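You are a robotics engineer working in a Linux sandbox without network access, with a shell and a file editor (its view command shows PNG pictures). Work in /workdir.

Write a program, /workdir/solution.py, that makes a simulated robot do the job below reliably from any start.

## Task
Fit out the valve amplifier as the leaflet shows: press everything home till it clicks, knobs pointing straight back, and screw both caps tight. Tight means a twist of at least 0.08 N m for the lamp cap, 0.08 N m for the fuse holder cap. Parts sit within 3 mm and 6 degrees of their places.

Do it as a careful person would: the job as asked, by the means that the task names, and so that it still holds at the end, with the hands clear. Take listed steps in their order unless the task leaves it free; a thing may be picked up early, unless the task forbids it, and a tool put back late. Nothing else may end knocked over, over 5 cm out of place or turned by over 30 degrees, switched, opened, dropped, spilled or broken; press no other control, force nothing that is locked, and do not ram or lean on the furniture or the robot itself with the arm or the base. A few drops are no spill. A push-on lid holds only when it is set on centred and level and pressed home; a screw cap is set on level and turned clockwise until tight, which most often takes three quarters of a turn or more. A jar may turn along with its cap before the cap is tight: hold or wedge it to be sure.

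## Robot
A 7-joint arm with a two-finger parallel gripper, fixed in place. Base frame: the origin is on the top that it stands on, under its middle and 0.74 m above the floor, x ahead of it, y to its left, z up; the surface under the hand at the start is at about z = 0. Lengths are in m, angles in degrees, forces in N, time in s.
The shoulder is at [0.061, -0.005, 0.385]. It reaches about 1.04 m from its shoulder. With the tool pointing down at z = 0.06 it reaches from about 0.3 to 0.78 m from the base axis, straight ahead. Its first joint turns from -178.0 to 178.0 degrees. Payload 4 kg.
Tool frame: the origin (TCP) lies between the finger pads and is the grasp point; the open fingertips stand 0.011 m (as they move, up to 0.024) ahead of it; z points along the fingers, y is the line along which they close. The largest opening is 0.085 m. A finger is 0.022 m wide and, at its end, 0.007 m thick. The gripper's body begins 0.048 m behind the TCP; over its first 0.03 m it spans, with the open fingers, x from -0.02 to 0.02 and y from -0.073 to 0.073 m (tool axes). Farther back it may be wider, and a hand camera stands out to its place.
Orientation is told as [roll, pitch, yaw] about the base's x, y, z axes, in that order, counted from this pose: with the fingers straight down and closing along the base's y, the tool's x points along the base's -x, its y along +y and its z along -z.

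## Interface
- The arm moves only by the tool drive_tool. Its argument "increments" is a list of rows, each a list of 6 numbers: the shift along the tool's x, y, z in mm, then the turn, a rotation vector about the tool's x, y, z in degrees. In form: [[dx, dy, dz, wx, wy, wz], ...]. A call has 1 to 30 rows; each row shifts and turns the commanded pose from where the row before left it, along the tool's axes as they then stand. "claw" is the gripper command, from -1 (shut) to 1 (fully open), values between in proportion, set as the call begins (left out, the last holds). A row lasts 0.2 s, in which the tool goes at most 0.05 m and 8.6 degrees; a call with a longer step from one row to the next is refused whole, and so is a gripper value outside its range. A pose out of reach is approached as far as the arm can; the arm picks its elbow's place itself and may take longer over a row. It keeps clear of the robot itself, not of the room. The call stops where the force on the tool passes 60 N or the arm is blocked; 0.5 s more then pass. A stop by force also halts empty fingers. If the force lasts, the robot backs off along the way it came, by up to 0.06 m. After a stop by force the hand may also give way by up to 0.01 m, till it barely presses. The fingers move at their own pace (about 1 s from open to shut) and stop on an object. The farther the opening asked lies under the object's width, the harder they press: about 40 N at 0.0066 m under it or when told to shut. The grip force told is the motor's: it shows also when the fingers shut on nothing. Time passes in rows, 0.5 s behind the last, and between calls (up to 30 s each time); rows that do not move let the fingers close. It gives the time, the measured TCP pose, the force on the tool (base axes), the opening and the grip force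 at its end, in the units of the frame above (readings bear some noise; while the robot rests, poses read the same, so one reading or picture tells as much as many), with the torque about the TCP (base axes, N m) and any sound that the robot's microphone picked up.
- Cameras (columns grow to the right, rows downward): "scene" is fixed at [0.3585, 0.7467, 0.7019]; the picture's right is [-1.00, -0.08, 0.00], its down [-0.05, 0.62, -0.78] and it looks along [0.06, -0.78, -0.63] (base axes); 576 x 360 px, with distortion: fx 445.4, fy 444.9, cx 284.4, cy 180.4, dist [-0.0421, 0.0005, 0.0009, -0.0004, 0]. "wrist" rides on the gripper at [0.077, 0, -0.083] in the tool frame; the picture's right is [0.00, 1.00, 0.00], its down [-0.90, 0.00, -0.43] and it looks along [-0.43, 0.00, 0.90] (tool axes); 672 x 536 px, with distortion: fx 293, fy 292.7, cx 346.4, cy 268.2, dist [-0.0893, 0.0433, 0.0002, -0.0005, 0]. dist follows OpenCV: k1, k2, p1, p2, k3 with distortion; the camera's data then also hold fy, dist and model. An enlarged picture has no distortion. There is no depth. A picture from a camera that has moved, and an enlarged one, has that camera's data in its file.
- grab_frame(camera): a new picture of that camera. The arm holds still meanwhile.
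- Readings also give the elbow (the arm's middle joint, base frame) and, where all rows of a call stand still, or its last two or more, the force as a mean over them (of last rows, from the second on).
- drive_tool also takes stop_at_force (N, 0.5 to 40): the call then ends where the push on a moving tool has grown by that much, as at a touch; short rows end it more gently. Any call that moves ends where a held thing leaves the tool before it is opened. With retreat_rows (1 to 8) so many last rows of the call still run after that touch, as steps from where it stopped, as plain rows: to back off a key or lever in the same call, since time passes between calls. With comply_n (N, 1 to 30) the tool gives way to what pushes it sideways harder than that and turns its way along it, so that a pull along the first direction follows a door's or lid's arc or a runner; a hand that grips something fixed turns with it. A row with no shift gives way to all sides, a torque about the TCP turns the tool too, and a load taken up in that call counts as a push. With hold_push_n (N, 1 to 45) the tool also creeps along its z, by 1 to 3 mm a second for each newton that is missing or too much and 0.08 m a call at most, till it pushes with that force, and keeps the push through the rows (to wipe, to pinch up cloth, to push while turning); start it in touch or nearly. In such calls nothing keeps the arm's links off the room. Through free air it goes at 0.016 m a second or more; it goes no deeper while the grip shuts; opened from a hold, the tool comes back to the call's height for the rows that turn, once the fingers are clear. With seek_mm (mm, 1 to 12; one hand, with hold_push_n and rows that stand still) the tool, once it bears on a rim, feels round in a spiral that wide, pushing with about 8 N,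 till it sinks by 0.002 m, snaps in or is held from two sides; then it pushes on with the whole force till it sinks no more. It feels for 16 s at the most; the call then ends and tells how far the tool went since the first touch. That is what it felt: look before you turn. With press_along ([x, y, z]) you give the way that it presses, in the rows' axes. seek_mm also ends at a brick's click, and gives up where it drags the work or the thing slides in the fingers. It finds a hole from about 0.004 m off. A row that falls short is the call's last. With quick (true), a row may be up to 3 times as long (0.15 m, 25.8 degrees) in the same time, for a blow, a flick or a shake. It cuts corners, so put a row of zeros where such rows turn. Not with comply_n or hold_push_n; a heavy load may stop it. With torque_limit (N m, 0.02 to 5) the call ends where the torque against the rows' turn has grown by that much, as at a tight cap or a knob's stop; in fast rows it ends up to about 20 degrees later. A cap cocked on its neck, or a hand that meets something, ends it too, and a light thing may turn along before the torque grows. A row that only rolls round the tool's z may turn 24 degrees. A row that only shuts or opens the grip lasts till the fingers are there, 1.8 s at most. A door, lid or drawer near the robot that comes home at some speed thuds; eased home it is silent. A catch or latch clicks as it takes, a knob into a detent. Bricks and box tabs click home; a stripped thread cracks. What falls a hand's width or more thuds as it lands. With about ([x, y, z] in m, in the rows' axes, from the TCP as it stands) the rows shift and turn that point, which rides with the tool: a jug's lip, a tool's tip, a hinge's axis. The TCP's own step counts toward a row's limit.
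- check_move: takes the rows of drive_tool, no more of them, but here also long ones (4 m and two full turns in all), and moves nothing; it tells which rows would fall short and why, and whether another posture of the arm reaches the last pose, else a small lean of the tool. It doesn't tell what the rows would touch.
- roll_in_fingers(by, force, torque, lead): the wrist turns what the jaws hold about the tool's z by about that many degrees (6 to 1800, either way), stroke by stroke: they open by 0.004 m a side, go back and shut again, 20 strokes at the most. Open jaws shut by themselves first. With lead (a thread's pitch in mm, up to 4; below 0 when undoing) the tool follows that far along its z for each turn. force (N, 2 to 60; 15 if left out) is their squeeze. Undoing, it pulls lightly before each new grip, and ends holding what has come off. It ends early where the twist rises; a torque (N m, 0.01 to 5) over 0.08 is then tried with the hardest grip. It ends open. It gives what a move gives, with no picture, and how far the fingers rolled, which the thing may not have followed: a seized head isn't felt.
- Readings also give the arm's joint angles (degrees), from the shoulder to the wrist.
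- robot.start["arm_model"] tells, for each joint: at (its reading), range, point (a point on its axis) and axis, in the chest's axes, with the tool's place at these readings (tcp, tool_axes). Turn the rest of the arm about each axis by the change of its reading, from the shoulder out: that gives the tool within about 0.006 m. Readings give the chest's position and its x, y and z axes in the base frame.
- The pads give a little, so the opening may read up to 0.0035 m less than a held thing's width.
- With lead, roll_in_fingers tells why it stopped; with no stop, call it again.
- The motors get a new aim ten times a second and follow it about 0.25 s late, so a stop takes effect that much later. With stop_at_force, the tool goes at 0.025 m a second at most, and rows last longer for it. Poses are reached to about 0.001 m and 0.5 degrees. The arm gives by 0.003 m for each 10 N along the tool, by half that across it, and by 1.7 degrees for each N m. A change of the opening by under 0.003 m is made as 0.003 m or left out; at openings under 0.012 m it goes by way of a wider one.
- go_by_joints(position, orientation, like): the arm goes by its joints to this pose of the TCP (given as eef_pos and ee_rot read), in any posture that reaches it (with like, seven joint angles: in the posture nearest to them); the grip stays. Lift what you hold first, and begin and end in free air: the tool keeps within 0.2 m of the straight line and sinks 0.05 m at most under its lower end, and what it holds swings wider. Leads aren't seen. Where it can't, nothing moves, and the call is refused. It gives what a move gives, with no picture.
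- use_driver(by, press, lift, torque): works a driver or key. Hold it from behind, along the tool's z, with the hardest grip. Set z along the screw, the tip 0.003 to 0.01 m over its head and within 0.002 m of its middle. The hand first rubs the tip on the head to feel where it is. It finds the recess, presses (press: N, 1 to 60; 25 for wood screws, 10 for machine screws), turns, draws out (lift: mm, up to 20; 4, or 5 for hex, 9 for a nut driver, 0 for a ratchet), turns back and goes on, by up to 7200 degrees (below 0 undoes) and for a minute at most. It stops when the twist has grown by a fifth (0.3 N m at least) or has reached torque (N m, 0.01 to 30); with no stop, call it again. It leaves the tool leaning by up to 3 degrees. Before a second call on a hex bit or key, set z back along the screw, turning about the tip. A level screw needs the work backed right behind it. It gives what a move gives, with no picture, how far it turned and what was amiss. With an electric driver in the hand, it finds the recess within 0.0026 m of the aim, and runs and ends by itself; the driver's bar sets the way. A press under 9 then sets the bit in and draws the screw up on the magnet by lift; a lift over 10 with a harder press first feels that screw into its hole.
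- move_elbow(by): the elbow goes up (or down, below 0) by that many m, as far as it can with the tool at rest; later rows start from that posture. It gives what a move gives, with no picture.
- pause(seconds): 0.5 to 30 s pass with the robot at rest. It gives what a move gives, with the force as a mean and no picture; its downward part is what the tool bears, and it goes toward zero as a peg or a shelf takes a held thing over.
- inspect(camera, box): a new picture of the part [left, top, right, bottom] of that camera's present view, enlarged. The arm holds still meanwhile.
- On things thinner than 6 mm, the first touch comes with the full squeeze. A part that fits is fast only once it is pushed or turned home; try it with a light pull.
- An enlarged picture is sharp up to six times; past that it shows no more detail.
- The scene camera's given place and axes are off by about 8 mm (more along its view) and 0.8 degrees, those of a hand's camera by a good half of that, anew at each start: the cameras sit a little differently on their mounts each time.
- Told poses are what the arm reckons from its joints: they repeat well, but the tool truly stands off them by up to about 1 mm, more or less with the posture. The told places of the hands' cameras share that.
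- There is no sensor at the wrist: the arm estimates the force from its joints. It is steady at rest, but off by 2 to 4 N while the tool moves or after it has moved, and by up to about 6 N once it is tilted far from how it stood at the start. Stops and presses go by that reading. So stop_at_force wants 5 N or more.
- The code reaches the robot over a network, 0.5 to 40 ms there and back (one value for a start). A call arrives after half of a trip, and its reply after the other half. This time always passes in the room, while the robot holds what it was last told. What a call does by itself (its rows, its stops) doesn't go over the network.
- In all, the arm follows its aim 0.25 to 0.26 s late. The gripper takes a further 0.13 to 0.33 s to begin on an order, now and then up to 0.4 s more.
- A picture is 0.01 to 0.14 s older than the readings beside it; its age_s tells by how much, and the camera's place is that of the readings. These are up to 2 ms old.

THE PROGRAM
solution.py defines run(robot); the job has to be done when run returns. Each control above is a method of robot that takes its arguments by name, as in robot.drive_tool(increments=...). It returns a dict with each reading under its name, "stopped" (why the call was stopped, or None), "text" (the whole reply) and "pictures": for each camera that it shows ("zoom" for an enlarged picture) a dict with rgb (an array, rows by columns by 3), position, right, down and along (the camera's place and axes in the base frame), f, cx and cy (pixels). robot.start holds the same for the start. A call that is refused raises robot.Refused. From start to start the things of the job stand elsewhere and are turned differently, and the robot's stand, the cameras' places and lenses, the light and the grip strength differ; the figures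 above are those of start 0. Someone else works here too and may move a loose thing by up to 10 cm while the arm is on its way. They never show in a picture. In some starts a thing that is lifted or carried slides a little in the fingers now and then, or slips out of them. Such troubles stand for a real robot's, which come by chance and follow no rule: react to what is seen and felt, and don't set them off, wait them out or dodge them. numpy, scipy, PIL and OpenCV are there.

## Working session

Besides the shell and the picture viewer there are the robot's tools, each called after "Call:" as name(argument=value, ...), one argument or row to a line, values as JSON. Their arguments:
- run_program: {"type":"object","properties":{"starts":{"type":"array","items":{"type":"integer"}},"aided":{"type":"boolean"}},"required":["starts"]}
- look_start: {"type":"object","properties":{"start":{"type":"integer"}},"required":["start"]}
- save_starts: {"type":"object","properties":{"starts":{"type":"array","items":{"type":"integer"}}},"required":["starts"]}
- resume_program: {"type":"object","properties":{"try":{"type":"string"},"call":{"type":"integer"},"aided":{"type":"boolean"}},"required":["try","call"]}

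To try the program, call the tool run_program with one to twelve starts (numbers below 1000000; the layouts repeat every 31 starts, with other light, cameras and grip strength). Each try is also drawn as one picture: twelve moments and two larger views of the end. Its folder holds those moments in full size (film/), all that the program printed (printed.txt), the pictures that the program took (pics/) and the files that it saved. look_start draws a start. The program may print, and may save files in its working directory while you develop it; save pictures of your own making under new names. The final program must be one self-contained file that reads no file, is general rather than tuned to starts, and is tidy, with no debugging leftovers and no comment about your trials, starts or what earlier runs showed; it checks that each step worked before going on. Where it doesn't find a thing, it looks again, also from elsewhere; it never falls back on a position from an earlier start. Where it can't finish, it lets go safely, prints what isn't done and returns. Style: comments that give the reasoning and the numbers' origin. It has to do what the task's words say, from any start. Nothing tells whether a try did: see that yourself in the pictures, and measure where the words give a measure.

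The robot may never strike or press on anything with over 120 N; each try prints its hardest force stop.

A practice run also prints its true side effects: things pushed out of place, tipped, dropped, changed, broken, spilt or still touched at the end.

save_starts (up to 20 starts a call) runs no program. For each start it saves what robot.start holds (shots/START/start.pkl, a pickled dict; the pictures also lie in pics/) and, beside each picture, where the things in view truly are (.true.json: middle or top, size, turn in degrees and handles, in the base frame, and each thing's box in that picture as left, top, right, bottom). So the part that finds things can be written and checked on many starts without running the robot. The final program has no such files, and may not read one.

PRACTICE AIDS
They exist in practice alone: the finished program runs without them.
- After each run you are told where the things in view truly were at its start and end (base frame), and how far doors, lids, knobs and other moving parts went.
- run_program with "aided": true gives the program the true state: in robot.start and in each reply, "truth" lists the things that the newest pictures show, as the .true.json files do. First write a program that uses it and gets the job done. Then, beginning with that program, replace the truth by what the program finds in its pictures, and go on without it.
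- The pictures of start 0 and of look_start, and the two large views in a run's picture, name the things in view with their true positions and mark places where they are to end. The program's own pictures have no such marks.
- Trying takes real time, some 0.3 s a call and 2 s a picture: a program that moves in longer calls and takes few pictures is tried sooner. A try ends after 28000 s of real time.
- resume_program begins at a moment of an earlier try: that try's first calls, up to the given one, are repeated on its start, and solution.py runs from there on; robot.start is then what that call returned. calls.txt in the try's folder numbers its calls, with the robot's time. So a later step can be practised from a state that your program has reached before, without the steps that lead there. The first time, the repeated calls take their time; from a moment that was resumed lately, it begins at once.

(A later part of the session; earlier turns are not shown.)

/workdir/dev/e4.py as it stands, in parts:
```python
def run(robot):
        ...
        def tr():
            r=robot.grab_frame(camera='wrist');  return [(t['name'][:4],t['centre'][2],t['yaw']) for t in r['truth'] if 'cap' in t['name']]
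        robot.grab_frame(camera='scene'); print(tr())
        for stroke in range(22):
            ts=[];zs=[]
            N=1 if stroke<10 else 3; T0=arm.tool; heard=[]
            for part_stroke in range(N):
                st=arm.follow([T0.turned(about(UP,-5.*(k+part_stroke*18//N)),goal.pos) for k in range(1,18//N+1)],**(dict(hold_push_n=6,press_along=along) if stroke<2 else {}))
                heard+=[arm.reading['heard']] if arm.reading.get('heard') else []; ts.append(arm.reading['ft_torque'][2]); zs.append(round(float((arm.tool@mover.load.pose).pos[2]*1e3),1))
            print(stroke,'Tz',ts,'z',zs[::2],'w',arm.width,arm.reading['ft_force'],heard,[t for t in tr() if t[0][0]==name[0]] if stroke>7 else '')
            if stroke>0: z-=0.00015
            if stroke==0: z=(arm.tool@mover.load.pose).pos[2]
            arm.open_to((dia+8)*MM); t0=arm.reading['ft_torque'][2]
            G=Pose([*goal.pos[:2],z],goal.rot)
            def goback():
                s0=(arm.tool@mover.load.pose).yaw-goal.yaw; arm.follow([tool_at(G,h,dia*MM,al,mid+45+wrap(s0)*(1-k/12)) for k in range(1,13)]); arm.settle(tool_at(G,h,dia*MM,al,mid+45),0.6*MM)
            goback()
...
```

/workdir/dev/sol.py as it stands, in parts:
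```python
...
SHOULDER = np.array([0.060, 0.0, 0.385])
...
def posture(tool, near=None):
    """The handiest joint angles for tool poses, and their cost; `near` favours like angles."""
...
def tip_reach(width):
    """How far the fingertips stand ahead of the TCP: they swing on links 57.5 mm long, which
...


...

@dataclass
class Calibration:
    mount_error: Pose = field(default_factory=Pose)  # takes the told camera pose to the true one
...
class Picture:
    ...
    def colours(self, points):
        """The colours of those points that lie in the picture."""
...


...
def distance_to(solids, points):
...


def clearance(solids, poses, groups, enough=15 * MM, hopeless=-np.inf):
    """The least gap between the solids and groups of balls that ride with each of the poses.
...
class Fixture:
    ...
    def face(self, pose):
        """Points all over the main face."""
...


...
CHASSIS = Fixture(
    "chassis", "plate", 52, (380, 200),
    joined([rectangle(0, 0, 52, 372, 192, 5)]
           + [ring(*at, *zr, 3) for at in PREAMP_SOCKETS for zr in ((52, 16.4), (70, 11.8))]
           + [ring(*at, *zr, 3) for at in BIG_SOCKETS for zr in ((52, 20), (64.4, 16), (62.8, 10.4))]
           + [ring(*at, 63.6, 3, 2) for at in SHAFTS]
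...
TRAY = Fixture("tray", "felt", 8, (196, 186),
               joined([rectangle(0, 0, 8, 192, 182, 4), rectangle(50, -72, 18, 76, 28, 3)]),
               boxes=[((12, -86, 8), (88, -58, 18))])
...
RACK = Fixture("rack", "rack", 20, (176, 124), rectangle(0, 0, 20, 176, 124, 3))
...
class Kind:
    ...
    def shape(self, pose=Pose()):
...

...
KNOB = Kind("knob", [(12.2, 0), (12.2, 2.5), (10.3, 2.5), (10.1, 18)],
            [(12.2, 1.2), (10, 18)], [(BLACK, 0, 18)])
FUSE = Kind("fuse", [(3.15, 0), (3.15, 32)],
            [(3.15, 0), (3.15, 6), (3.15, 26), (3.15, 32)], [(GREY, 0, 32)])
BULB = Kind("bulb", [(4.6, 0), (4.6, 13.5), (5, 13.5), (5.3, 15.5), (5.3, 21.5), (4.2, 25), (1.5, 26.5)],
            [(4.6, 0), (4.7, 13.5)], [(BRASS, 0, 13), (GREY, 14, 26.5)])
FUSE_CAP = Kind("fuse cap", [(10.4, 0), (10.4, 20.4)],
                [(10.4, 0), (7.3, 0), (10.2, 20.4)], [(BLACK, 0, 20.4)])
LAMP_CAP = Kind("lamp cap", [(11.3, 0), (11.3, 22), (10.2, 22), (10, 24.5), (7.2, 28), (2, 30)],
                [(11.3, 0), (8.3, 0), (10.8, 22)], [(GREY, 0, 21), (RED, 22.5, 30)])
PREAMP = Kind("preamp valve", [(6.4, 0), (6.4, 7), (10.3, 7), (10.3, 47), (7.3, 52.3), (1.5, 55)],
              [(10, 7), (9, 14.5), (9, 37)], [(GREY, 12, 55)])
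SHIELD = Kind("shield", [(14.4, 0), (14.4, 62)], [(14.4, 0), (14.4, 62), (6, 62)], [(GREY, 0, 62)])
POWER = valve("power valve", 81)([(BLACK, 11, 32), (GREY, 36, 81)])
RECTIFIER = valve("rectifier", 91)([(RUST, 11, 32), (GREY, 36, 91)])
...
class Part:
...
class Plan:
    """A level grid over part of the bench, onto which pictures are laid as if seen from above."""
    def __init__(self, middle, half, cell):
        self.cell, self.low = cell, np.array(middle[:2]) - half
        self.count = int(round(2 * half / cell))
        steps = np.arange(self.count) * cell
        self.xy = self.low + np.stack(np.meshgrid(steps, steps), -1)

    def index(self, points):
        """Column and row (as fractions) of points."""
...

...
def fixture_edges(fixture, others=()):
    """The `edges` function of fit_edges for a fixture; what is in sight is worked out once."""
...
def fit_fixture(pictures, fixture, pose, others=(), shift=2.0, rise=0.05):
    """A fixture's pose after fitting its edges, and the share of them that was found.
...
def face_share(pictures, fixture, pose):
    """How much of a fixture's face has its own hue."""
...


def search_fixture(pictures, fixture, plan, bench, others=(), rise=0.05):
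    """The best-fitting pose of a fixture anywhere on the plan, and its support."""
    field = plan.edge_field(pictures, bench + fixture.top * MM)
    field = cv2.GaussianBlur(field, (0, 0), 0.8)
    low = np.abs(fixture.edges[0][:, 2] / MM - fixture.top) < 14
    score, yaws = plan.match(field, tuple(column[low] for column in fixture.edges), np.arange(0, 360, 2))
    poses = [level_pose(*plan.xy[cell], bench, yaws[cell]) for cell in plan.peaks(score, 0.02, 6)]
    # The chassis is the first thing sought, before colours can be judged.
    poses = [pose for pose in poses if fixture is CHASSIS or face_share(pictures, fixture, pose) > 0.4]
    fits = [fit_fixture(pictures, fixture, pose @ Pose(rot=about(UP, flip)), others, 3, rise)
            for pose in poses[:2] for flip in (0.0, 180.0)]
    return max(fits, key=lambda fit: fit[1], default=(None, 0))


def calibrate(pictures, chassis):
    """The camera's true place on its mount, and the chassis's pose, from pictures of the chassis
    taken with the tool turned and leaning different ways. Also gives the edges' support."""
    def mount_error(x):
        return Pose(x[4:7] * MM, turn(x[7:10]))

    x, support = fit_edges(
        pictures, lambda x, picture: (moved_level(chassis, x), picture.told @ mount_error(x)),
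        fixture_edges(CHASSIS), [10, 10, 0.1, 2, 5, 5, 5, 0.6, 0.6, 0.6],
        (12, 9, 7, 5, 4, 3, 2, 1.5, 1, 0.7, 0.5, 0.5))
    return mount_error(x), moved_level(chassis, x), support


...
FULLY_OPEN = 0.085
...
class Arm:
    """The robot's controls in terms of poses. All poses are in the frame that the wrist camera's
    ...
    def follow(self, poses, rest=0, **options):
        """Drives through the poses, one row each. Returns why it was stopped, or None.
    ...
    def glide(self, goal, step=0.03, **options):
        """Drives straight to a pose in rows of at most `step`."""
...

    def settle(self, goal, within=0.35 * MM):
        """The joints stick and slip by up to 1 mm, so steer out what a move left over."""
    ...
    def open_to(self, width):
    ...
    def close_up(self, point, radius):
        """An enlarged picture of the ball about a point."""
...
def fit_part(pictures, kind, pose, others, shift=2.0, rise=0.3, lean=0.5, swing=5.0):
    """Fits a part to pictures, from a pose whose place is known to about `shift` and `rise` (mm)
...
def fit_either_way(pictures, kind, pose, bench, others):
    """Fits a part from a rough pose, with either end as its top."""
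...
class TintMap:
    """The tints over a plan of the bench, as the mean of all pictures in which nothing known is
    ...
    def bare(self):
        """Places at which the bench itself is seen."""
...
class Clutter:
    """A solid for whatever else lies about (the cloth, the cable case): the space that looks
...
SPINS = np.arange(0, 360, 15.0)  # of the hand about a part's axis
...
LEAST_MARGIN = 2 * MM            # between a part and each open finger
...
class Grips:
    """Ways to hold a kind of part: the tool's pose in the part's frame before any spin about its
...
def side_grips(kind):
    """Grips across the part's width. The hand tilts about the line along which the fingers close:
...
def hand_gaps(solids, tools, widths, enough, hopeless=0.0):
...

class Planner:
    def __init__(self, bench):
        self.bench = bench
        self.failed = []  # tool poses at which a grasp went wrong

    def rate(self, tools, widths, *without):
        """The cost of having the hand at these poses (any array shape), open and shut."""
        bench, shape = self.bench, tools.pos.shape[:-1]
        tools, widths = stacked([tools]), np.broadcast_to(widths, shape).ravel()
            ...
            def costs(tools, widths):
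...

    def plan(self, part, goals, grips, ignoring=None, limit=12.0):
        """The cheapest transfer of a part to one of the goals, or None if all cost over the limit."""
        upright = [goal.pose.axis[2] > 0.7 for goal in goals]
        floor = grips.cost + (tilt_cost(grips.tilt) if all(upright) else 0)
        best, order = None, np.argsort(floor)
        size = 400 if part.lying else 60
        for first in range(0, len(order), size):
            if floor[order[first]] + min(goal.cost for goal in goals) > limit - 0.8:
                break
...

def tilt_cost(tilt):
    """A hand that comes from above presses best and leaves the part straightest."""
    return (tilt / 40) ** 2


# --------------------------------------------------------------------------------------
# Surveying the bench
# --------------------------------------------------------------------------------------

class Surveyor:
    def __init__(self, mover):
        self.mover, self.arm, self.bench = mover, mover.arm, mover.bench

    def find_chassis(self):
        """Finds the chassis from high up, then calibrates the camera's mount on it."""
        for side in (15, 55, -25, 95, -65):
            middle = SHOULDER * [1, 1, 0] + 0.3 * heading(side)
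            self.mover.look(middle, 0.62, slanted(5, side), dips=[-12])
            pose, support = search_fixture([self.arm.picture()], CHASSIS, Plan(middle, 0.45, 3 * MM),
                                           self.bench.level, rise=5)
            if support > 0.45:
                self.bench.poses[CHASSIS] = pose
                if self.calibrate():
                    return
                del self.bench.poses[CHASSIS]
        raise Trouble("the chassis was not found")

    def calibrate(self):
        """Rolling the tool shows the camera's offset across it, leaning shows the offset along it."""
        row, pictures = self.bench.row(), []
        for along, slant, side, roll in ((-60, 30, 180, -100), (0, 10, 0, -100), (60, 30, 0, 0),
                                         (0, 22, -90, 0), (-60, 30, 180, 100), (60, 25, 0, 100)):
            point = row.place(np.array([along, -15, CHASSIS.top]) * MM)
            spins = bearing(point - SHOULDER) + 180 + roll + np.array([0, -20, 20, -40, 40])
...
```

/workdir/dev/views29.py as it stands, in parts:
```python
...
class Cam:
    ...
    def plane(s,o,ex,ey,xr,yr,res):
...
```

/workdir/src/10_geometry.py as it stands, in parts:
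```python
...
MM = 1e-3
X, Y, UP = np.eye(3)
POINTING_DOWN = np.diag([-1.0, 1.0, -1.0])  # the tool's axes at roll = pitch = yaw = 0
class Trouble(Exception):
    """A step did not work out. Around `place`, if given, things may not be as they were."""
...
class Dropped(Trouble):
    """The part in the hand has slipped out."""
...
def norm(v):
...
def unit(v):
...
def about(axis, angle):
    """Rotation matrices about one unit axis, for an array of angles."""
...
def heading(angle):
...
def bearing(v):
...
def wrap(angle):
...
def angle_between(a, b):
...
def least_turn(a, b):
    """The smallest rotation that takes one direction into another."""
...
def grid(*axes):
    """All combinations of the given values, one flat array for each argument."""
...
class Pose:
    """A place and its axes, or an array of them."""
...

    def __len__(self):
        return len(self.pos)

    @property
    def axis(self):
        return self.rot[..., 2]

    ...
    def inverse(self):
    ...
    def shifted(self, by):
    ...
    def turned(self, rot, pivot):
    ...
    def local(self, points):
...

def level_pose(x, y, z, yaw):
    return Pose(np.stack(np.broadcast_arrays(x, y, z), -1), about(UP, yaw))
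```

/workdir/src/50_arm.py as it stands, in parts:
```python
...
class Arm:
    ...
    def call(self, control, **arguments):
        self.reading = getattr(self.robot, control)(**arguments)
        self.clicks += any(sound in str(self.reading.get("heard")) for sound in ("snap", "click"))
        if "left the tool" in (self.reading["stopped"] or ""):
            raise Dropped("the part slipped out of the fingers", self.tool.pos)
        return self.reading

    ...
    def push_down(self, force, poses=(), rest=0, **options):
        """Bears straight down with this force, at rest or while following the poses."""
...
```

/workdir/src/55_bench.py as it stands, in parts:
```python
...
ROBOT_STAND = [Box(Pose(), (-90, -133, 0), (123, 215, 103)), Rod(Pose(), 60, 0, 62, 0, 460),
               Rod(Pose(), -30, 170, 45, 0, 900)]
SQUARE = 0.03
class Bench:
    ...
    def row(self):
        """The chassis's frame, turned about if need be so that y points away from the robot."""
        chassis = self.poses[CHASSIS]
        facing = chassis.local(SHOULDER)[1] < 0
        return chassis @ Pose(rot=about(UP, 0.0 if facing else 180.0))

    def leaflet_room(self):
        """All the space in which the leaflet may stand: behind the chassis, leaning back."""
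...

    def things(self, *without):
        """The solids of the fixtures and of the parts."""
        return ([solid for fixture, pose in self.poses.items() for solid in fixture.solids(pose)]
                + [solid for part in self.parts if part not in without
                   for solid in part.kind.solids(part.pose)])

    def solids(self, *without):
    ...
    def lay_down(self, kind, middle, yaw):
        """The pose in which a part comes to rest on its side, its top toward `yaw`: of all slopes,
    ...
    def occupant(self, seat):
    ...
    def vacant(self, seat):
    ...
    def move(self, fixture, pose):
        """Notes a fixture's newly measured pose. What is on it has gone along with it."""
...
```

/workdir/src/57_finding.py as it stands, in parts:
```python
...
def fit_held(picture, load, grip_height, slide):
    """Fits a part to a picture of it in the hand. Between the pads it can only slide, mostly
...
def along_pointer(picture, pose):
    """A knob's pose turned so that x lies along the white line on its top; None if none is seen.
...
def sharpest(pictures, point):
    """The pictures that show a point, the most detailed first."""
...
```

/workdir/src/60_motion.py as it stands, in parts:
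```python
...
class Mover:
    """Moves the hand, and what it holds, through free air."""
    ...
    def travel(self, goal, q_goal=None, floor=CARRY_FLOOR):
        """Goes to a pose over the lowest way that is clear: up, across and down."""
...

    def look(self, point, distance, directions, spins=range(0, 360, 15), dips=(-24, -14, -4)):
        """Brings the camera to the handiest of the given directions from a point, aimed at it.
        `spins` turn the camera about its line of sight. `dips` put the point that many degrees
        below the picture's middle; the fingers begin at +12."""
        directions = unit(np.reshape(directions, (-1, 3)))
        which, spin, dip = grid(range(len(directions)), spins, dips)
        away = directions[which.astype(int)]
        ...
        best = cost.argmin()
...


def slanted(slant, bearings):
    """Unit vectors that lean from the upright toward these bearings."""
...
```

```bash
cd /workdir; python3 - <<'E'
s=open('src/65_grips.py').read()
a=s.index("@dataclass\nclass Goal")
b=s.index("class Planner:")
s=s[:a]+'''def tilt_cost(tilt):
    """A hand that comes from above presses best and leaves the part straightest."""
    return (tilt / 40) ** 2


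def askew(tools):
    """How far from level the line is along which the fingers close."""
    return np.abs(angle_between(tools.rot[..., 1], UP) - 90)


@dataclass
class Goal:
    """Where to let go of a part."""
    pose: Pose
    cost: float = 0.0
    seat: Seat = None  # the hole or shaft that it goes into or onto, if any

    @property
    def keyed(self):
        """Whether the part's turn about its own axis matters."""
        return self.seat is not None and self.seat.kind is KNOB


@dataclass
class Transfer:
    part: Part
    grip: Pose  # the tool in the part's frame
    width: float
    goals: list
    cost: float


'''+s[b:]
a=s.index("    def plan(self, part")
s=s[:a]+'''    def placings(self, grips, goal, *without):
        """Tool poses (grip, spin) that bring a part to a goal, and their costs."""
        tools = grips.tools(goal.pose)
        return tools, (self.rate(tools, grips.width[:, None], *without) + goal.cost
                       + tilt_cost(angle_between(tools.axis, -UP)) + (askew(tools) / 10) ** 2)

    def transfer(self, part, goals, grips, limit, ignoring=None):
        """The cheapest way to take a part to one of the goals, or None if all cost over the limit."""
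        if not goals or not self.liftable(part, ignoring):
            return None
        floor = grips.cost + min(goal.cost for goal in goals)
        if all(Part(part.kind, goal.pose).upright for goal in goals):
            floor = floor + tilt_cost(grips.tilt)
        best, order, size = None, np.argsort(floor), 400 if part.lying else 60
        for first in range(0, len(order), size):
            if floor[order[first]] > limit - 0.8:
                break
            batch, least = grips[order[first:first + size]], floor[order[first:first + size]]
            picks = batch.tools(part.pose)
            pick, sound = np.full(picks.pos.shape[:2], np.inf), askew(picks) < 36
            if sound.any():
                pick[sound] = self.rate(picks[sound], (batch.width[:, None] + 0 * SPINS)[sound], part, ignoring)
            pick += (askew(picks) / 20) ** 2
            for goal in goals:
                use = np.flatnonzero(pick.min(1) + least < limit)
                use = use[np.argsort((pick.min(1) + least)[use])[:60]]
                if len(use):
                    place = self.placings(batch[use], goal, part, ignoring)[1]
                    total = (pick[use] + batch.cost[use, None]
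                             + (place if goal.keyed else place.min(1, keepdims=True)))
                    grip, spin = np.unravel_index(total.argmin(), total.shape)
                    if total[grip, spin] < limit:
                        limit = total[grip, spin]
                        best = Transfer(part, part.pose.inverse() @ picks[use[grip], spin],
                                        batch.width[use[grip]], goals, limit)
        return best

    def liftable(self, part, ignoring):
        """Whether no other part lies over this one."""
        others = [solid for other in self.bench.parts if other not in (part, ignoring) and other.lying
                  for solid in other.kind.solids(other.pose)]
        gaps = clearance(others, part.pose.shifted(np.outer(np.arange(0, 30, 4) * MM, UP)), part.kind.balls)
        return gaps.min() > min(gaps[0], 0) - 1.5 * MM

    def placing(self, load, width, goals):
        """The best of the goals for the part in the hand, and the tool's pose there."""
        grip = Grips(load.pose.inverse()[None], np.array([width]), np.zeros(1))
        options = []
        for goal in goals:
            tools, cost = self.placings(grip, goal)
            spin = 0 if goal.keyed else cost[0].argmin()
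            options.append((cost[0, spin], goal, tools[0, spin]))
        cost, goal, tool = min(options, key=lambda option: option[0], default=(np.inf, None, None))
        if not np.isfinite(cost):
            raise Trouble(f"the {load.kind.name} cannot be put there as it is held")
        return goal, tool

    def seat_goals(self, seat):
        """A part that drops into its hole by itself may be let go early, a third of the way in."""
        heights = [seat.snug if seat.kind in CAPS else seat.home]
        if seat.kind in (FUSE, BULB):
            heights += list(np.arange(seat.home + 3, seat.mouth - seat.kind.length / 4.5, 3))
        return [Goal(self.bench.place(seat, z), 0.1 * (z - heights[0]), seat) for z in heights]

    def standing_goals(self, part):
        """Places to stand a part on. The more slender it is, the better a hole in its store is."""
        kind, bench = part.kind, self.bench
        holes = [seat for seat in STORES if seat.kind is kind and seat.mouth > seat.home
                 and seat.fixture in bench.poses and bench.vacant(seat)]
        return ([goal for seat in holes[:2] for goal in self.seat_goals(seat)[::2]]
                + [Goal(Pose(point), kind.length / kind.radii[0] / 5) for point in self.free_places(part)])

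    def lying_goals(self, part):
        """Places to lay a part on, turned so that it is easy to take and stand up afterwards."""
        poses = [self.bench.lay_down(part.kind, point, yaw)
                 for point in self.free_places(part) for yaw in range(0, 360, 30)]
        slanting = Pose([0, 0, 0.6 * part.kind.length * MM], POINTING_DOWN @ about(Y, np.array([45.0, -45.0])))
        grips = Grips(slanting @ Pose([0, 0, -0.028]), np.full(2, 2 * part.kind.radius * MM), np.zeros(2))
        goals = []
        for pose in poses:
            tools = grips.tools(pose)
            cost = self.rate(tools[askew(tools) < 5], grips.width[0], part).min()
            goals.append(Goal(pose, min(cost, 10)))
        return sorted(goals, key=lambda goal: goal.cost)[:5]

    def free_places(self, part, count=3):
        """Open, level places within easy reach, the nearest to the part first."""
        bench = self.bench
        points = np.array([(*np.multiply(square, SQUARE), bench.level) for square in bench.bare]).reshape(-1, 3)
        room = distance_to(bench.things(part) + ROBOT_STAND + bench.clutter + bench.leaflet_room(),
                           points + UP * 6 * MM)
        reach = norm((points - SHOULDER)[:, :2])
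        # Keep a hand's breadth from where no bench was seen: that may be its edge.
        inland = (norm(points[:, None] - points) < 2.2 * SQUARE).sum(1) >= 11
        cost = norm(points - part.middle) + 4 * np.maximum(0, 0.07 - room) + 2 * np.abs(reach - 0.42)
        cost[(room < 0.035) | ~inland] = np.inf
        places = []
        while len(places) < count and np.isfinite(cost).any():
            places.append(points[cost.argmin()])
            cost[norm(points - places[-1]) < 0.05] = np.inf
        return places

    def next_transfer(self, seat):
        """The next move toward filling a seat: straight there if the hand can, else by way of
        a place where the part is easier to take, else clearing away what is in the way.
        A move by way of another place is charged for the further moves that it needs."""
        parts = sorted((part for part in self.bench.parts if part.kind is seat.kind and not part.seat),
                       key=lambda part: not part.upright)
        best, limit = None, 16.0
        for part in parts:
            if part.upright or seat.kind is not KNOB:  # else its pointer cannot be seen
                best = self.transfer(part, self.seat_goals(seat), side_grips(part.kind), limit) or best
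                limit = best.cost if best else limit
        for part in parts:
            if limit > 4 and (detour := self.detour(part, limit)):
                best, limit = detour, detour.cost
        return best

    def detour(self, part, limit, ignoring=None):
        best = None
        for goals, grips, charge in ((self.standing_goals, side_grips, 2.5), (self.lying_goals, side_grips, 4),
                                     (self.lying_goals, end_grips, 4)):
            if limit > charge + 1 and (part.lying or grips is side_grips):
                found = self.transfer(part, goals(part), grips(part.kind), limit - charge, ignoring)
                if found:
                    found.cost += charge
                    best, limit = found, found.cost
        return best

    def clearing_transfer(self, kind):
        """A move that takes away a neighbour which keeps the hand from a part of this kind."""
        loose = [part for part in self.bench.parts if not part.seat]
        for part in (part for part in loose if part.kind is kind):
            for other in sorted(loose, key=lambda other: norm(other.middle - part.middle))[1:4]:
                if norm(other.middle - part.middle) < 0.1 and self.detour(part, 14, other):
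                    if transfer := self.detour(other, 16):
                        return transfer
        return None

    def stroke(self, part, wanted):
        """The best grip for turning a seated part clockwise by up to `wanted` degrees at a time:
        the tool's pose at the stroke's start, the width held and the stroke's angle."""
        grips = side_grips(part.kind)
        grips = grips[(grips.tilt < 40) & (grips.cost < grips.cost.min() + 0.7)]
        grips = grips[np.argsort(grips.cost + tilt_cost(grips.tilt) / 4)[:250]]
        tools = grips.tools(part.pose)
        cost = self.rate(tools, grips.width[:, None], part) + (grips.cost + tilt_cost(grips.tilt))[:, None]
        q = posture(tools)[0]
        smooth = np.abs(q - np.roll(q, 1, 1)).max(-1) < 45  # no change of posture to the next spin
        worst, options = cost, []
        for steps in range(1, int(wanted / SPINS[1]) + 1):
            worst = np.maximum(worst, np.roll(cost, steps, 1))
            worst[~np.roll(smooth, steps - 1, 1)] = np.inf
            grip, spin = np.unravel_index(worst.argmin(), worst.shape)
            sweep = steps * SPINS[1]
            options.append((worst[grip, spin] + 4 * wanted / sweep, tools[grip, spin], grips.width[grip], sweep))
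        cost, *best = min(options, key=lambda option: option[0])
        if not np.isfinite(cost):
            raise Trouble(f"the hand cannot turn the {part.kind.name}")
        return best


'''
open('src/65_grips.py','w').write(s)
E
cat > src/70_survey.py <<'E'
# --------------------------------------------------------------------------------------
# Surveying the bench
# --------------------------------------------------------------------------------------

# Scores that tell a true fit from a chance one.
FIXTURE_SEEN, PART_SEEN, STRAY_SEEN = 0.45, 0.08, 0.2
CLOSE_RADIUS = 0.125  # of the ball that a close-up of an area takes in: a whole tray
# Large parts are sought first, so that they are not taken for small ones.
SEARCH_ORDER = (RECTIFIER, POWER, SHIELD, PREAMP, LAMP_CAP, KNOB, FUSE_CAP, BULB, FUSE)


class Surveyor:
    """Keeps the bench's record true to what the wrist camera sees."""

    def __init__(self, mover):
        self.mover, self.arm, self.bench = mover, mover.arm, mover.bench

    def find_chassis(self):
        """Finds the chassis from high up, then calibrates the camera on it."""
        bench = self.bench
        for side in (15, 55, -25, 95, -65):
            middle = SHOULDER * [1, 1, 0] + 0.3 * heading(side)
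            with contextlib.suppress(Trouble):
                self.mover.look(middle, 0.62, slanted(5, side), dips=[-12])
            pose, support = search_fixture([self.arm.picture()], CHASSIS, Plan(middle, 0.45, 3 * MM),
                                           bench.level, rise=5)
            if support > FIXTURE_SEEN:
                bench.move(CHASSIS, pose)
                if self.calibrate():
                    return
        raise Trouble("the chassis was not found")

    def calibrate(self):
        """Rolling the tool shows the camera's offset across it, leaning shows the offset along it."""
        bench, row, pictures = self.bench, self.bench.row(), []
        for along, slant, side, roll in ((-60, 30, 180, -100), (0, 10, 0, -100), (60, 30, 0, 0),
                                         (0, 22, -90, 0), (-60, 30, 180, 100), (60, 25, 0, 100)):
            point = row.place(np.array([along, -15, CHASSIS.top]) * MM)
            sides = row.yaw + side + np.array([0, -30, 30, -60, 60])
            spins = bearing(point - SHOULDER) + 180 + roll + np.array([0, -20, 20, -40, 40])
            with contextlib.suppress(Trouble):
                self.mover.look(point, 0.28, slanted(slant, sides), spins)
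                pictures.append(self.arm.picture())
        if len(pictures) < 4:
            return False
        mount_error, pose, support = calibrate(pictures, bench.poses[CHASSIS], bench.part_solids())
        if support < FIXTURE_SEEN:
            return False
        bench.move(CHASSIS, pose)
        bench.level = pose.pos[2]
        plate = np.vstack([picture.colours(CHASSIS.face(pose)) for picture in pictures])
        self.arm.calibration = Calibration(mount_error, tuple(np.median(plate, 0)))
        return True

    def views(self, point, radius, distance, slant, bearings, wide=True):
        """Wide pictures and close-ups of the ball about a point, from each of the bearings."""
        wides, closes = [], []
        for side in bearings:
            try:
                self.mover.look(point, distance, slanted(slant, side + np.array([0, -20, 20])))
            except Dropped:
                raise
            except Trouble:
                continue
            wides += [self.arm.picture()] if wide else []
            closes.append(self.arm.close_up(point, radius))
        return wides, closes

    def missing(self):
        """How many parts of each kind are not accounted for."""
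        known = self.bench.parts + [self.mover.load] * bool(self.mover.load)
        return (collections.Counter(seat.kind for seat in SEATS)
                - collections.Counter(part.kind for part in known))

    def places(self):
        """Where to look for things: beside the chassis's ends, on it, and then all around it."""
        for fixture, x in ((RACK, -0.32), (TRAY, 0.32)):
            yield self.bench.poses[fixture].pos if fixture in self.bench.poses else self.bench.row().place([x, 0, 0])
        for x, y in ((0, 0), (0.25, -0.25), (-0.25, -0.25), (0.3, 0.25), (-0.3, 0.25), (0.55, 0), (-0.55, 0)):
            yield self.bench.row().place([x, y, 0])

    def search(self, first=None, needed=None):
        """Looks at one area after another till a part of the needed kind is known, or all parts."""
        def done():
            return not self.missing() or any(p.kind is needed and not p.seat for p in self.bench.parts)

        areas = []
        for point in itertools.chain([] if first is None else [first], self.places()):
            if areas and done():
                break
            if all(norm((point - plan.middle)[:2]) > 0.05 for _, plan in areas):
                areas += self.study(point)
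            if RACK in self.bench.poses and TRAY in self.bench.poses:
                self.find_strays([area for area in areas if area[0]])
                areas = [([], plan) for _, plan in areas]

    def study(self, point):
        """Looks at an area from four sides, and checks the fixtures and the parts that belong there.
        Gives a list of the areas looked at: their pictures and their plans."""
        bench = self.bench
        point = np.r_[point[:2], bench.level + 0.015]
        wide, close = self.views(point, CLOSE_RADIUS, 0.31, 19, bench.row().yaw + np.array([45, 135, 225, 315]))
        plan = Plan(point, 0.26, 2 * MM)
        if len(wide) < 2:
            return []
        moved = [fixture for fixture in (CHASSIS, RACK, TRAY) if self.locate(fixture, plan, wide, close)]
        for part in [part for part in bench.parts if not part.seat]:
            pictures = sharpest(close, part.middle)
            if len(pictures) > 2 and not self.confirm(part, pictures, lean=2):
                bench.parts.remove(part)
        for fixture in (RACK, TRAY):
            if fixture in bench.poses and norm((bench.poses[fixture].pos - point)[:2]) < 0.05:
                self.check_store(fixture, close)
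        areas = [(wide + close, plan)]
        for fixture in moved:
            if norm((bench.poses[fixture].pos - point)[:2]) >= 0.05:
                areas += self.study(bench.poses[fixture].pos)
        return areas

    def locate(self, fixture, plan, wide, close):
        """Updates a fixture's pose if the pictures should show it. Tells whether it is newly there."""
        bench, old = self.bench, self.bench.poses.get(fixture)
        if old and norm((old.pos - plan.middle)[:2]) > 0.12 + max(fixture.size) / 2 * MM:
            return False
        others = [solid for other, pose in bench.poses.items() if other is not fixture
                  for solid in other.solids(pose)] + bench.part_solids()
        pose, support = fit_fixture(wide, fixture, old, others) if old else (None, 0)
        anew = support < FIXTURE_SEEN or face_share(wide, fixture, pose) < 0.4
        if anew and fixture is CHASSIS:
            self.find_chassis()
            return False
        if anew:
            pose, support = search_fixture(wide, fixture, plan, bench.level, others)
            if support < FIXTURE_SEEN:
                return False
            if old and abs(wrap(pose.yaw - old.yaw)) > 90:  # the outline is alike both ways round
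                pose = pose @ HALF_TURN
        if norm((pose.pos - plan.middle)[:2]) < 0.05:
            pose = fit_fixture(close, fixture, pose, others, shift=1)[0]
        bench.move(fixture, pose)
        return anew

    def check_store(self, fixture, pictures):
        """Looks for missing parts where they are kept. On first sight these also show which way
        round the fixture stands."""
        bench, trials = self.bench, []
        first_sight = not any(part.kind is seat.kind for part in bench.parts
                              for seat in STORES if seat.fixture is fixture)
        for pose in [bench.poses[fixture], bench.poses[fixture] @ HALF_TURN][:1 + first_sight]:
            bench.poses[fixture] = pose
            seats = [seat for seat in STORES
                     if seat.fixture is fixture and self.missing()[seat.kind] and bench.vacant(seat)]
            # Parts lean a little in their holes, the slimmer the more.
            trials.append((pose, [fit_part(pictures, seat.kind, bench.place(seat, seat.home), bench.things(),
                                           lean=0.3 + (seat.mouth - seat.home) / seat.kind.radius)
                                  for seat in seats]))
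        bench.poses[fixture], sightings = max(trials, key=lambda trial: sum(s.score for s in trial[1]))
        for sighting in sorted(sightings, key=lambda s: -s.score):
            if sighting.score > PART_SEEN and self.missing()[sighting.part.kind]:
                bench.parts.append(sighting.part)
                self.read_pointer(sighting.part, pictures)

    def find_strays(self, areas):
        """Finds missing parts anywhere in the areas, then notes what else lies there."""
        bench = self.bench
        for kind in SEARCH_ORDER:
            if not self.missing()[kind]:
                continue
            sightings = [s for area in areas for s in TintMap(*area, bench).sightings(kind)]
            for sighting in sorted(sightings, key=lambda s: -s.score)[:self.missing()[kind] + 2]:
                taken = distance_to(bench.part_solids(), sighting.part.middle) < 0
                if self.missing()[kind] and sighting.score > PART_SEEN / 2 and not taken:
                    self.examine(sighting.part)
        for pictures, plan in areas:
            tint_map = TintMap(pictures, plan, bench)
            bench.clutter = [old for old in bench.clutter if norm(old.plan.middle - plan.middle) > 0.1]
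            bench.clutter.append(Clutter(tint_map))
            bench.bare |= tint_map.bare()

    def examine(self, part):
        """Takes close looks at what may be a part, toward both its ends, and notes it if it is."""
        along = bearing(part.pose.axis) if part.lying else self.bench.row().yaw
        _, pictures = self.views(part.middle, 0.02 + part.kind.length / 2 * MM, 0.26, 35,
                                 along + np.array([0, 90, 180]), wide=False)
        if len(pictures) < 3:
            pictures += self.views(part.middle, 0.06, 0.3, 14, along + np.array([-70, 160, 20]), wide=False)[1]
        sighting = fit_either_way(pictures, part.kind, part.pose, self.bench, self.bench.things())
        if sighting.score > STRAY_SEEN:
            self.bench.parts.append(sighting.part)
            self.read_pointer(sighting.part, pictures)

    def confirm(self, part, pictures, **spreads):
        """Whether the pictures show a known part about where it should be; refines its pose if so."""
        sighting = fit_part(pictures, part.kind, part.pose, self.bench.things(part), **spreads)
        if sighting.score > PART_SEEN:
            part.pose = sighting.part.pose
            self.read_pointer(part, pictures)
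        return sighting.score > PART_SEEN

    def glance(self, part, **spreads):
        """The same from where the hand is."""
        return self.confirm(part, [self.arm.close_up(part.middle, 0.015 + part.kind.length / 2 * MM)], **spreads)

    @staticmethod
    def read_pointer(part, pictures):
        if part.kind is KNOB:
            poses = (along_pointer(picture, part.pose) for picture in sharpest(pictures, part.top))
            part.pose = next(filter(lambda pose: pose is not None, poses), part.pose)


E
cat > src/80_handling.py <<'E'
# --------------------------------------------------------------------------------------
# Handling parts
# --------------------------------------------------------------------------------------

TOUCH = 7.0  # N; the force reading wanders by up to 4 N while the arm moves
# Parts slide in the fingers from about 35 N on, so harder pushes are made on their tops.
PUSHES_IN_HAND, PUSHES_ON_TOP = (16, 26), (20, 32, 45)
POINTER_WITHIN = 2.5  # degrees, of the 6 that the task allows
THREAD_PITCH = 0.75 * MM


class Handler:
    """Takes parts, puts them down, presses them home and turns them."""

    def __init__(self, surveyor, planner):
        self.surveyor, self.planner = surveyor, planner
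        self.mover, self.arm, self.bench = surveyor.mover, surveyor.arm, surveyor.bench
        self.width = 0.0  # of the part in the hand

    def opening(self, tool, width, part):
        """The widest opening, up to 6 mm a side, that brings the fingers no nearer to other things."""
        widths = width + 2 * np.arange(LEAST_MARGIN, 6.1 * MM, MM)
        tools = tool.shifted(np.zeros((len(widths), 3)))
        gaps = hand_gaps(self.bench.solids(part) + self.bench.clutter, tools, widths, 3 * MM, -np.inf)
        return widths[gaps > gaps[0] - 0.3 * MM].max()

    @staticmethod
    def stand_off(tool, part):
        """From a grip, the way to where the fingers are well over the part; in the pads' plane."""
        closing = tool.rot[:, 1]
        way = unit(UP - closing[2] * closing)
        top = part.pose.place(part.kind.hull)[:, 2].max()
        return way * max(0.04, top + 0.022 - tool.place([0, 0, tip_reach(0)])[2]) / way[2]

    def feel_to(self, tool, way):
        """Comes along `way` to a pose that should be free, ready to stop at a touch."""
        arm, near = self.arm, tool.shifted(0.008 * unit(way))
        for pose, step in ((near, 0.005), (tool, 0.003)):
            if arm.glide(pose, step, stop_at_force=TOUCH) and norm(arm.tool.pos - pose.pos) > 2.5 * MM:
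                arm.glide(tool.shifted(way), 0.01)
                self.planner.failed.append(tool)
                raise Trouble("the fingers met something", tool.pos)
            if pose is near:
                arm.settle(near)

    def grip(self, tool, width, part):
        """Shuts the fingers on a part, and checks by their opening that they hold it."""
        opening = self.arm.width
        self.arm.open_to(0)
        if not -3.5 * MM < self.arm.width - width < 2.5 * MM:  # the pads give by up to 3.5 mm
            self.arm.open_to(opening)
            self.arm.glide(self.arm.tool.shifted(self.stand_off(tool, part)), 0.01)
            self.planner.failed.append(tool)
            raise Trouble(f"the fingers did not get hold of the {part.kind.name}", part.middle)

    def pick(self, transfer):
        arm, part = self.arm, transfer.part
        tool = part.pose @ transfer.grip
        way = self.stand_off(tool, part)
        arm.open_to(self.opening(tool, transfer.width, part))
        self.mover.travel(tool.shifted(way))
        before = part.pose
        if not self.surveyor.glance(part, rise=0.15, lean=0.3, swing=3):
            raise Trouble(f"the {part.kind.name} is not where it was", part.middle)
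        if norm(part.pose.pos - before.pos) > 3 * MM:
            raise Trouble(f"the {part.kind.name} has shifted")
        tool = tool.turned(least_turn(before.axis, part.pose.axis), before.pos).shifted(part.pose.pos - before.pos)
        self.feel_to(tool, way)
        self.grip(tool, transfer.width, part)
        self.bench.parts.remove(part)
        self.mover.load, self.width = self.centred(Part(part.kind, arm.tool.inverse() @ part.pose)), transfer.width
        arm.glide(arm.tool.shifted(UP * 0.02), 0.005)
        self.check_held()

    @staticmethod
    def centred(load):
        """The pads draw a part to their middle, and square to them."""
        along = abs(load.pose.axis[1]) > 0.7
        square = load.pose.axis * ([0, 1, 0] if along else [1, 0, 1])
        load.pose = load.pose.turned(least_turn(load.pose.axis, square), load.middle)
        load.pose = load.pose.shifted(-Y * load.middle[1])
        return load

    def check_held(self):
        if self.arm.width < self.width - 4 * MM:
            raise Dropped("the part slipped out of the fingers", self.arm.tool.pos)

    def measure_held(self, slide=3.0):
        """Looks at how the part now sits in the fingers."""
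        arm, load = self.arm, self.mover.load
        self.check_held()
        if abs(load.pose.axis[1]) > 0.7:  # held by its ends, which the pads hide
            return
        picture = arm.close_up(arm.tool.place(load.middle), 0.012 + load.kind.length / 2 * MM, 0.5 * MM)
        height = load.pose.local(UP * (tip_reach(self.width) - 5 * MM))[2]
        sighting = fit_held(picture, load, np.clip(height, 0, load.kind.length * MM), slide)
        if sighting.score > PART_SEEN:
            self.surveyor.read_pointer(sighting.part, [picture])
            load.pose = picture.tool.inverse() @ sighting.part.pose

    def aim(self, tool, goal):
        """The pose nearest to this one of the tool that has the held part right at the goal."""
        load = self.mover.load
        if goal.keyed:
            return goal.pose @ load.pose.inverse()
        tool = tool.turned(least_turn((tool @ load.pose).axis, goal.pose.axis), tool.pos)
        return tool.shifted(goal.pose.pos - (tool @ load.pose).pos)

    def held(self):
        return Part(self.mover.load.kind, self.arm.tool @ self.mover.load.pose)

    def put(self, goals):
        """Brings the held part to the best of the goals and lets go of it there."""
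        arm = self.arm
        goal, tool = self.planner.placing(self.mover.load, self.width, goals)
        clicks = arm.clicks
        if goal.seat:
            self.insert(goal, tool)
        else:
            self.set_down(goal, tool)
        part = self.held()
        if goal.seat:  # it drops in as far as it goes by itself
            part.clicked = arm.clicks > clicks
            height = goal.seat.home if part.clicked else goal.seat.snug
            upright = part.pose.turned(least_turn(part.pose.axis, UP), part.pose.pos)
            part.pose = Pose(self.bench.place(goal.seat, height).pos, upright.rot)
            part.seat = goal.seat if goal.seat.fixture is CHASSIS else None
        self.release(part)

    def release(self, part):
        arm, tool = self.arm, self.arm.tool
        arm.open_to(self.opening(tool, self.width, None))
        self.mover.load = None
        self.bench.parts.append(part)
        arm.glide(tool.shifted(self.stand_off(tool, part)), 0.01)
        if not self.surveyor.glance(part, shift=1.5, rise=1 if part.seat else 0.15, lean=2, swing=4):
            self.bench.parts.remove(part)
            raise Trouble(f"the {part.kind.name} did not stay where it was put", part.middle)

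    def set_down(self, goal, tool):
        arm = self.arm
        self.mover.travel(tool.shifted(UP * 0.025))
        self.measure_held()
        tool = self.aim(tool, goal)
        if not arm.glide(tool.shifted(UP * 5 * MM), 0.005, stop_at_force=TOUCH):
            arm.glide(tool.shifted(-UP * 5 * MM), 0.002, stop_at_force=TOUCH)
        if arm.tool.pos[2] > tool.pos[2] + 5 * MM:
            raise Trouble("something is in the way", goal.pose.pos)

    def refit(self, fixture):
        """Checks a fixture's place from close by, for it is loose. Gives the change in its pose."""
        bench, old, held = self.bench, self.bench.poses[fixture], self.held()
        picture = self.arm.picture()
        pose, support = fit_fixture([picture], fixture, old, bench.part_solids() + held.kind.solids(held.pose), 1.5)
        if support < 0.75 * FIXTURE_SEEN:
            raise Trouble(f"the {fixture.name} is not where it was", self.arm.tool.pos)
        bench.move(fixture, pose)
        return pose @ old.inverse()

    def insert(self, goal, tool):
        """Lowers the held part into or onto a seat, and pushes it home if it has a click."""
        arm, seat = self.arm, goal.seat
        depth = (goal.pose.pos[2] - self.bench.level) / MM

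        def aimed(height):
            return self.aim(tool, goal).shifted(UP * (height - depth) * MM)

        def foot():
            return (self.held().pose.pos[2] - self.bench.level) / MM

        self.mover.travel(aimed(seat.mouth + 14))
        self.measure_held()
        if seat.fixture is CHASSIS:
            goal = Goal(self.refit(CHASSIS) @ goal.pose, seat=seat)
        inside = min(max(seat.snug, depth) + 2, seat.mouth - 1)
        for attempt in range(3):
            arm.glide(aimed(seat.mouth + 4), 0.005)
            arm.settle(aimed(seat.mouth + 4), 0.25 * MM)
            if attempt == 2:  # let the arm feel for the hole
                arm.push_down(10, rest=2, seek_mm=3)
            else:
                arm.glide(aimed(depth - 1), 0.003, stop_at_force=TOUCH)
            if foot() < inside:
                break
            self.measure_held(slide=0.5 + 2 * attempt)
        else:
            arm.glide(arm.tool.shifted(UP * 0.02), 0.005)
            raise Trouble(f"the {seat.kind.name} does not go in")
        if depth < seat.snug:
            self.push_till_click(PUSHES_IN_HAND, lambda: foot() < seat.home - 1)

    def push_till_click(self, forces, too_deep):
        arm, clicks = self.arm, self.arm.clicks
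        for force in forces:
            arm.push_down(force, rest=4)
            if arm.clicks > clicks or too_deep():
                break
        arm.push_down(3, rest=3)  # the arm is springy: ease off before letting go
        return arm.clicks > clicks

    def press_on_top(self, part):
        """Presses a seated part home with the shut fingertips."""
        arm = self.arm
        tilt, spin = grid([0, 8, -8, 15, -15, 22, -22, 30, -30, 37, -37], SPINS)
        # On a flat top, a leaning fingertip bears with its lower edge; that goes over the middle.
        aside = 9 * MM * np.sign(tilt) * (part.kind.radii[-1] > 5)
        tools = (Pose(part.top, about(UP, spin) @ POINTING_DOWN @ about(Y, tilt))
                 @ Pose(np.outer(aside, X) - UP * tip_reach(0)))
        cost = self.planner.rate(tools, 0.0, part) + 4 * tilt_cost(tilt)
        if not np.isfinite(cost.min()):
            raise Trouble(f"the fingers cannot reach the top of the {part.kind.name}")
        tool = tools[cost.argmin()]
        arm.open_to(0)
        self.mover.travel(tool.shifted(UP * 0.03))
        self.feel_to(tool.shifted(UP * 4 * MM), UP * 0.026)
        sunk = tool.pos[2] - (part.seat.snug - part.seat.home + 3) * MM
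        arm.glide(tool.shifted(-UP * 4 * MM), 0.002, stop_at_force=TOUCH)
        part.clicked = self.push_till_click(PUSHES_ON_TOP, lambda: arm.tool.pos[2] < sunk)
        arm.glide(tool.shifted(UP * 0.045), 0.01)

    def begin_turning(self, part, start, width):
        """Brings the open fingers around a seated part."""
        way = self.stand_off(start, part)
        self.arm.open_to(self.opening(start, width, part))
        self.mover.travel(start.shifted(way))
        self.feel_to(start, way)
        return way

    def turn_knob(self, part, angle):
        """Turns a seated knob, by up to 15 degrees."""
        arm, axis = self.arm, part.pose.pos
        start, width, sweep = self.planner.stroke(part, 30)
        angle = np.clip(angle, -sweep / 2, sweep / 2)
        start = start.turned(about(UP, -sweep / 2 - angle / 2), axis)
        way = self.begin_turning(part, start, width)
        opening = arm.width
        self.grip(start, width, part)
        arm.follow([arm.tool.turned(about(UP, angle * share), axis) for share in (0.33, 0.67, 1)], rest=1)
        arm.open_to(opening)
        arm.glide(arm.tool.shifted(way), 0.01)

    def screw_tight(self, part):
        """Screws a cap on, stroke by stroke, till the fingers slip on it.

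        The tool leans where it must, so each stroke swings it about the cap's axis. Slipping pads
        give about 0.3 N m, well over the 0.08 asked for. One reading of the twist is off by about
        0.09 N m, so each stroke gives three, and two strokes in a row have to show the rise."""
        arm, axis = self.arm, self.bench.place(part.seat, 0).pos
        start, width, sweep = self.planner.stroke(part, 105)
        way = self.begin_turning(part, start, width)
        opening = min(self.opening(start.turned(about(UP, -sweep * share), axis), width, part)
                      for share in (0, 0.5, 1))
        twists, tight = [], False

        def swung(tool, first, last):
            angles = np.linspace(first, last, int(np.ceil(abs(last - first) / 7)) + 1)[1:]
            return [tool.turned(about(UP, -angle), axis) for angle in angles]

        # The threads are some three turns long.
        while not tight and sweep * len(twists) < 6 * 360:
            self.grip(start, width, part)
            readings = []
            if not twists:  # pressed down at first, so that the thread takes
                arm.push_down(6, swung(arm.tool, 0, sweep))
                readings.append(arm.reading["ft_torque"][2])
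                arm.push_down(2, rest=2)
            else:
                for third in range(3):
                    arm.follow(swung(start, sweep * third / 3, sweep * (third + 1) / 3))
                    readings.append(arm.reading["ft_torque"][2])
            twists.append(np.mean(readings))
            arm.open_to(opening)
            tight = len(twists) > 4 and min(twists[-2:]) > np.median(twists[:-2]) + 0.15
            if not tight:
                start = start.shifted(-UP * THREAD_PITCH * sweep / 360 * (sweep * len(twists) < 3 * 360))
                arm.follow(swung(start, sweep, 0))
                arm.settle(start, 0.6 * MM)
        arm.glide(arm.tool.shifted(way), 0.01)
        return tight


E
cat > src/90_job.py <<'E'
# --------------------------------------------------------------------------------------
# The job
# --------------------------------------------------------------------------------------

class Job:
    MOST_MOVES = 24  # for one seat, retries included

    def __init__(self, robot):
        self.arm, self.bench = Arm(robot), Bench()
        self.mover, self.planner = Mover(self.arm, self.bench), Planner(self.bench)
        self.surveyor = Surveyor(self.mover)
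        self.handler = Handler(self.surveyor, self.planner)
        self.goals = []  # for the part in the hand
        self.done = []

    def run(self):
        self.surveyor.find_chassis()
        self.surveyor.search()
        for seat in SEATS:
            self.fill(seat)
            self.done.append(seat)

    def fill(self, seat):
        """Makes one move after another till the seat's part is in it and fast."""
        trouble, self.planner.failed = None, []
        for _ in range(self.MOST_MOVES):
            try:
                if trouble:
                    last, trouble = trouble, None
                    self.recover(last, seat)
                elif self.mover.load:
                    self.unload()
                elif part := self.bench.occupant(seat):
                    if self.fasten(part):
                        return
                else:
                    self.fetch(seat)
            except Trouble as error:
                print(f"{seat.kind.name}: {error}")
                trouble = error
                if isinstance(error, Dropped):
                    self.mover.load = None
        raise Trouble(f"gave up on the {seat.kind.name}")

    def recover(self, trouble, seat):
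        if not self.mover.load and self.arm.width < 0.06:
            self.mover.rise()
            self.arm.open_to(FULLY_OPEN)
        if trouble.place is not None:
            self.surveyor.search(trouble.place, seat.kind)

    def fetch(self, seat):
        if not any(part.kind is seat.kind and not part.seat for part in self.bench.parts):
            self.surveyor.search(needed=seat.kind)
        transfer = self.planner.next_transfer(seat) or self.planner.clearing_transfer(seat.kind)
        if not transfer:
            raise Trouble(f"no {seat.kind.name} is within the fingers' reach")
        self.handler.pick(transfer)
        self.goals = transfer.goals

    def unload(self):
        """Puts the held part where it was meant to go or, if that has failed, down anywhere."""
        goals, self.goals = self.goals, []
        held = self.handler.held()
        self.handler.put(goals or self.planner.standing_goals(held) + self.planner.lying_goals(held))

    def fasten(self, part):
        """Does the next thing that a seated part needs; tells whether it needs no more."""
        seat, handler = part.seat, self.handler
        if seat.kind in CAPS:
            if not handler.screw_tight(part):
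                raise Trouble("the cap does not get tight")
        elif seat.snug > seat.home and not part.clicked:
            handler.press_on_top(part)
        else:
            return self.check_pointer(part) if seat.kind is KNOB else True
        part.pose = Pose(self.bench.place(seat, seat.home).pos, part.pose.rot)
        self.surveyor.glance(part, shift=0.5, rise=1)
        return seat.kind in CAPS

    def check_pointer(self, part):
        error = wrap(self.bench.place(part.seat, 0).yaw - part.pose.yaw)
        if abs(error) > POINTER_WITHIN:
            self.handler.turn_knob(part, error)
            self.surveyor.glance(part, shift=0.5, rise=1)
        return abs(error) <= POINTER_WITHIN

    def finish(self):
        """Leaves nothing in the hand, and the hand well clear."""
        with contextlib.suppress(Trouble):
            if self.mover.load:
                self.goals = []
                self.unload()
        with contextlib.suppress(Trouble):
            self.mover.rise(0.25)
        for seat in SEATS:
            if seat not in self.done:
                print(f"not done: the {seat.kind.name} at {seat.at}")


def run(robot):
    job = Job(robot)
    try:
        job.run()
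    except Trouble as trouble:
        print(trouble)
    job.finish()
E
python3 - <<'E'
def sub(f,a,b,n=1):
    s=open(f).read(); assert a in s,(f,a); open(f,'w').write(s.replace(a,b,n))
sub('src/10_geometry.py','''def level_pose(''','''HALF_TURN = Pose(rot=about(UP, 180.0))


def level_pose(''')
sub('src/10_geometry.py','''    def __len__(self):
        return len(self.pos)
''','''    def __len__(self):
        return len(self.pos)

    def __bool__(self):
        return True
''')
sub('src/40_vision.py',"self.cell, self.low = cell, np.array(middle[:2]) - half","self.middle, self.cell, self.low = middle, cell, middle[:2] - half")
sub('src/40_vision.py',"def calibrate(pictures, chassis):","def calibrate(pictures, chassis, others):")
sub('src/40_vision.py',"fixture_edges(CHASSIS), [","fixture_edges(CHASSIS, others), [")
sub('src/40_vision.py',"pose @ Pose(rot=about(UP, flip)), others","pose @ flip, others")
sub('src/40_vision.py',"flip in (0.0, 180.0)","flip in (Pose(), HALF_TURN)")
sub('src/55_bench.py','''    def things(self, *without):
        """The solids of the fixtures and of the parts."""
        return ([solid for fixture, pose in self.poses.items() for solid in fixture.solids(pose)]
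                + [solid for part in self.parts if part not in without
                   for solid in part.kind.solids(part.pose)])
''','''    def part_solids(self, *without):
        return [solid for part in self.parts if part not in without for solid in part.kind.solids(part.pose)]

    def things(self, *without):
        """The solids of the fixtures and of the parts."""
        return ([solid for fixture, pose in self.poses.items() for solid in fixture.solids(pose)]
                + self.part_solids(*without))
''')
sub('src/55_bench.py',"return chassis @ Pose(rot=about(UP, 0.0 if facing else 180.0))","return chassis if facing else chassis @ HALF_TURN")
sub('src/60_motion.py','''    def look(self''','''    def rise(self, height=0.16):
        """Goes straight up till the TCP is at least this high."""
        tool = self.arm.tool
        if tool.pos[2] < height:
            self.arm.glide(tool.shifted(UP * (height - tool.pos[2])), 0.02)

    def look(self''')
for f in ('src/60_motion.py',):
    s=open(f).read().rstrip()+"\n\n\n"; open(f,'w').write(s)
E
./build.sh -n; cd dev; python3 -c "import sol"; python3 -m pyflakes sol.py 2>&1 | head
```

```text
python3.13: No module named pyflakes
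```

```bash
cd /workdir; ls runs/016_start5/pics | head -5; ls runs/016_start5/pics | wc -l; cat runs/016_start5/pics/$(ls runs/016_start5/pics | grep json | sed -n 12p) | head -c 900; echo; head -5 runs/016_start5/calls.txt | cut -c1-200; python3 - <<'E'
import pickle
r=pickle.load(open('runs/016_start5/pics.pkl','rb')); print(len(r)); print(r[12][4][:2]); print({t['name'] for x in r for t in x[4]})
E
df -h /workdir | tail -1; du -sh runs
```

```text
000_scene.json
000_scene.png
000_wrist.json
000_wrist.png
003_wrist.json
86
{"position": [0.3639, 0.4769, 0.3082], "right": [0.9174, 0.2352, -0.321], "down": [0.2829, -0.9528, 0.1101], "along": [-0.28, -0.1919, -0.9406], "f": 293.0, "cx": 346.4, "cy": 268.2, "fy": 292.7, "dist": [-0.0893, 0.0433, 0.0002, -0.0005, 0], "model": "radial", "age_s": 0.029}
1 4.0 s drive_tool
2 5.0 s pause
3 5.0 s grab_frame
4 12.8 s drive_tool
5 15.0 s go_by_joints
41
[{'name': 'amplifier chassis', 'centre': [0.284, 0.126, 0.057], 'size': [0.38, 0.2, 0.114], 'yaw': 89.0, 'tilt': 0, 'foot_top_z': [0.0, 0.114]}, {'name': 'mains fuse', 'centre': [0.202, -0.235, 0.024], 'size': [0.006, 0.006, 0.032], 'yaw': -92.0, 'tilt': 0, 'foot_top_z': [0.008, 0.04]}]
{'rectifier valve', 'pilot bulb', 'amplifier knob', 'valve shield', 'power valve', 'preamp valve', 'amplifier chassis', 'mains fuse'}
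/dev/vda        252G  2.6G   79G   4% /
1.1G	runs
```

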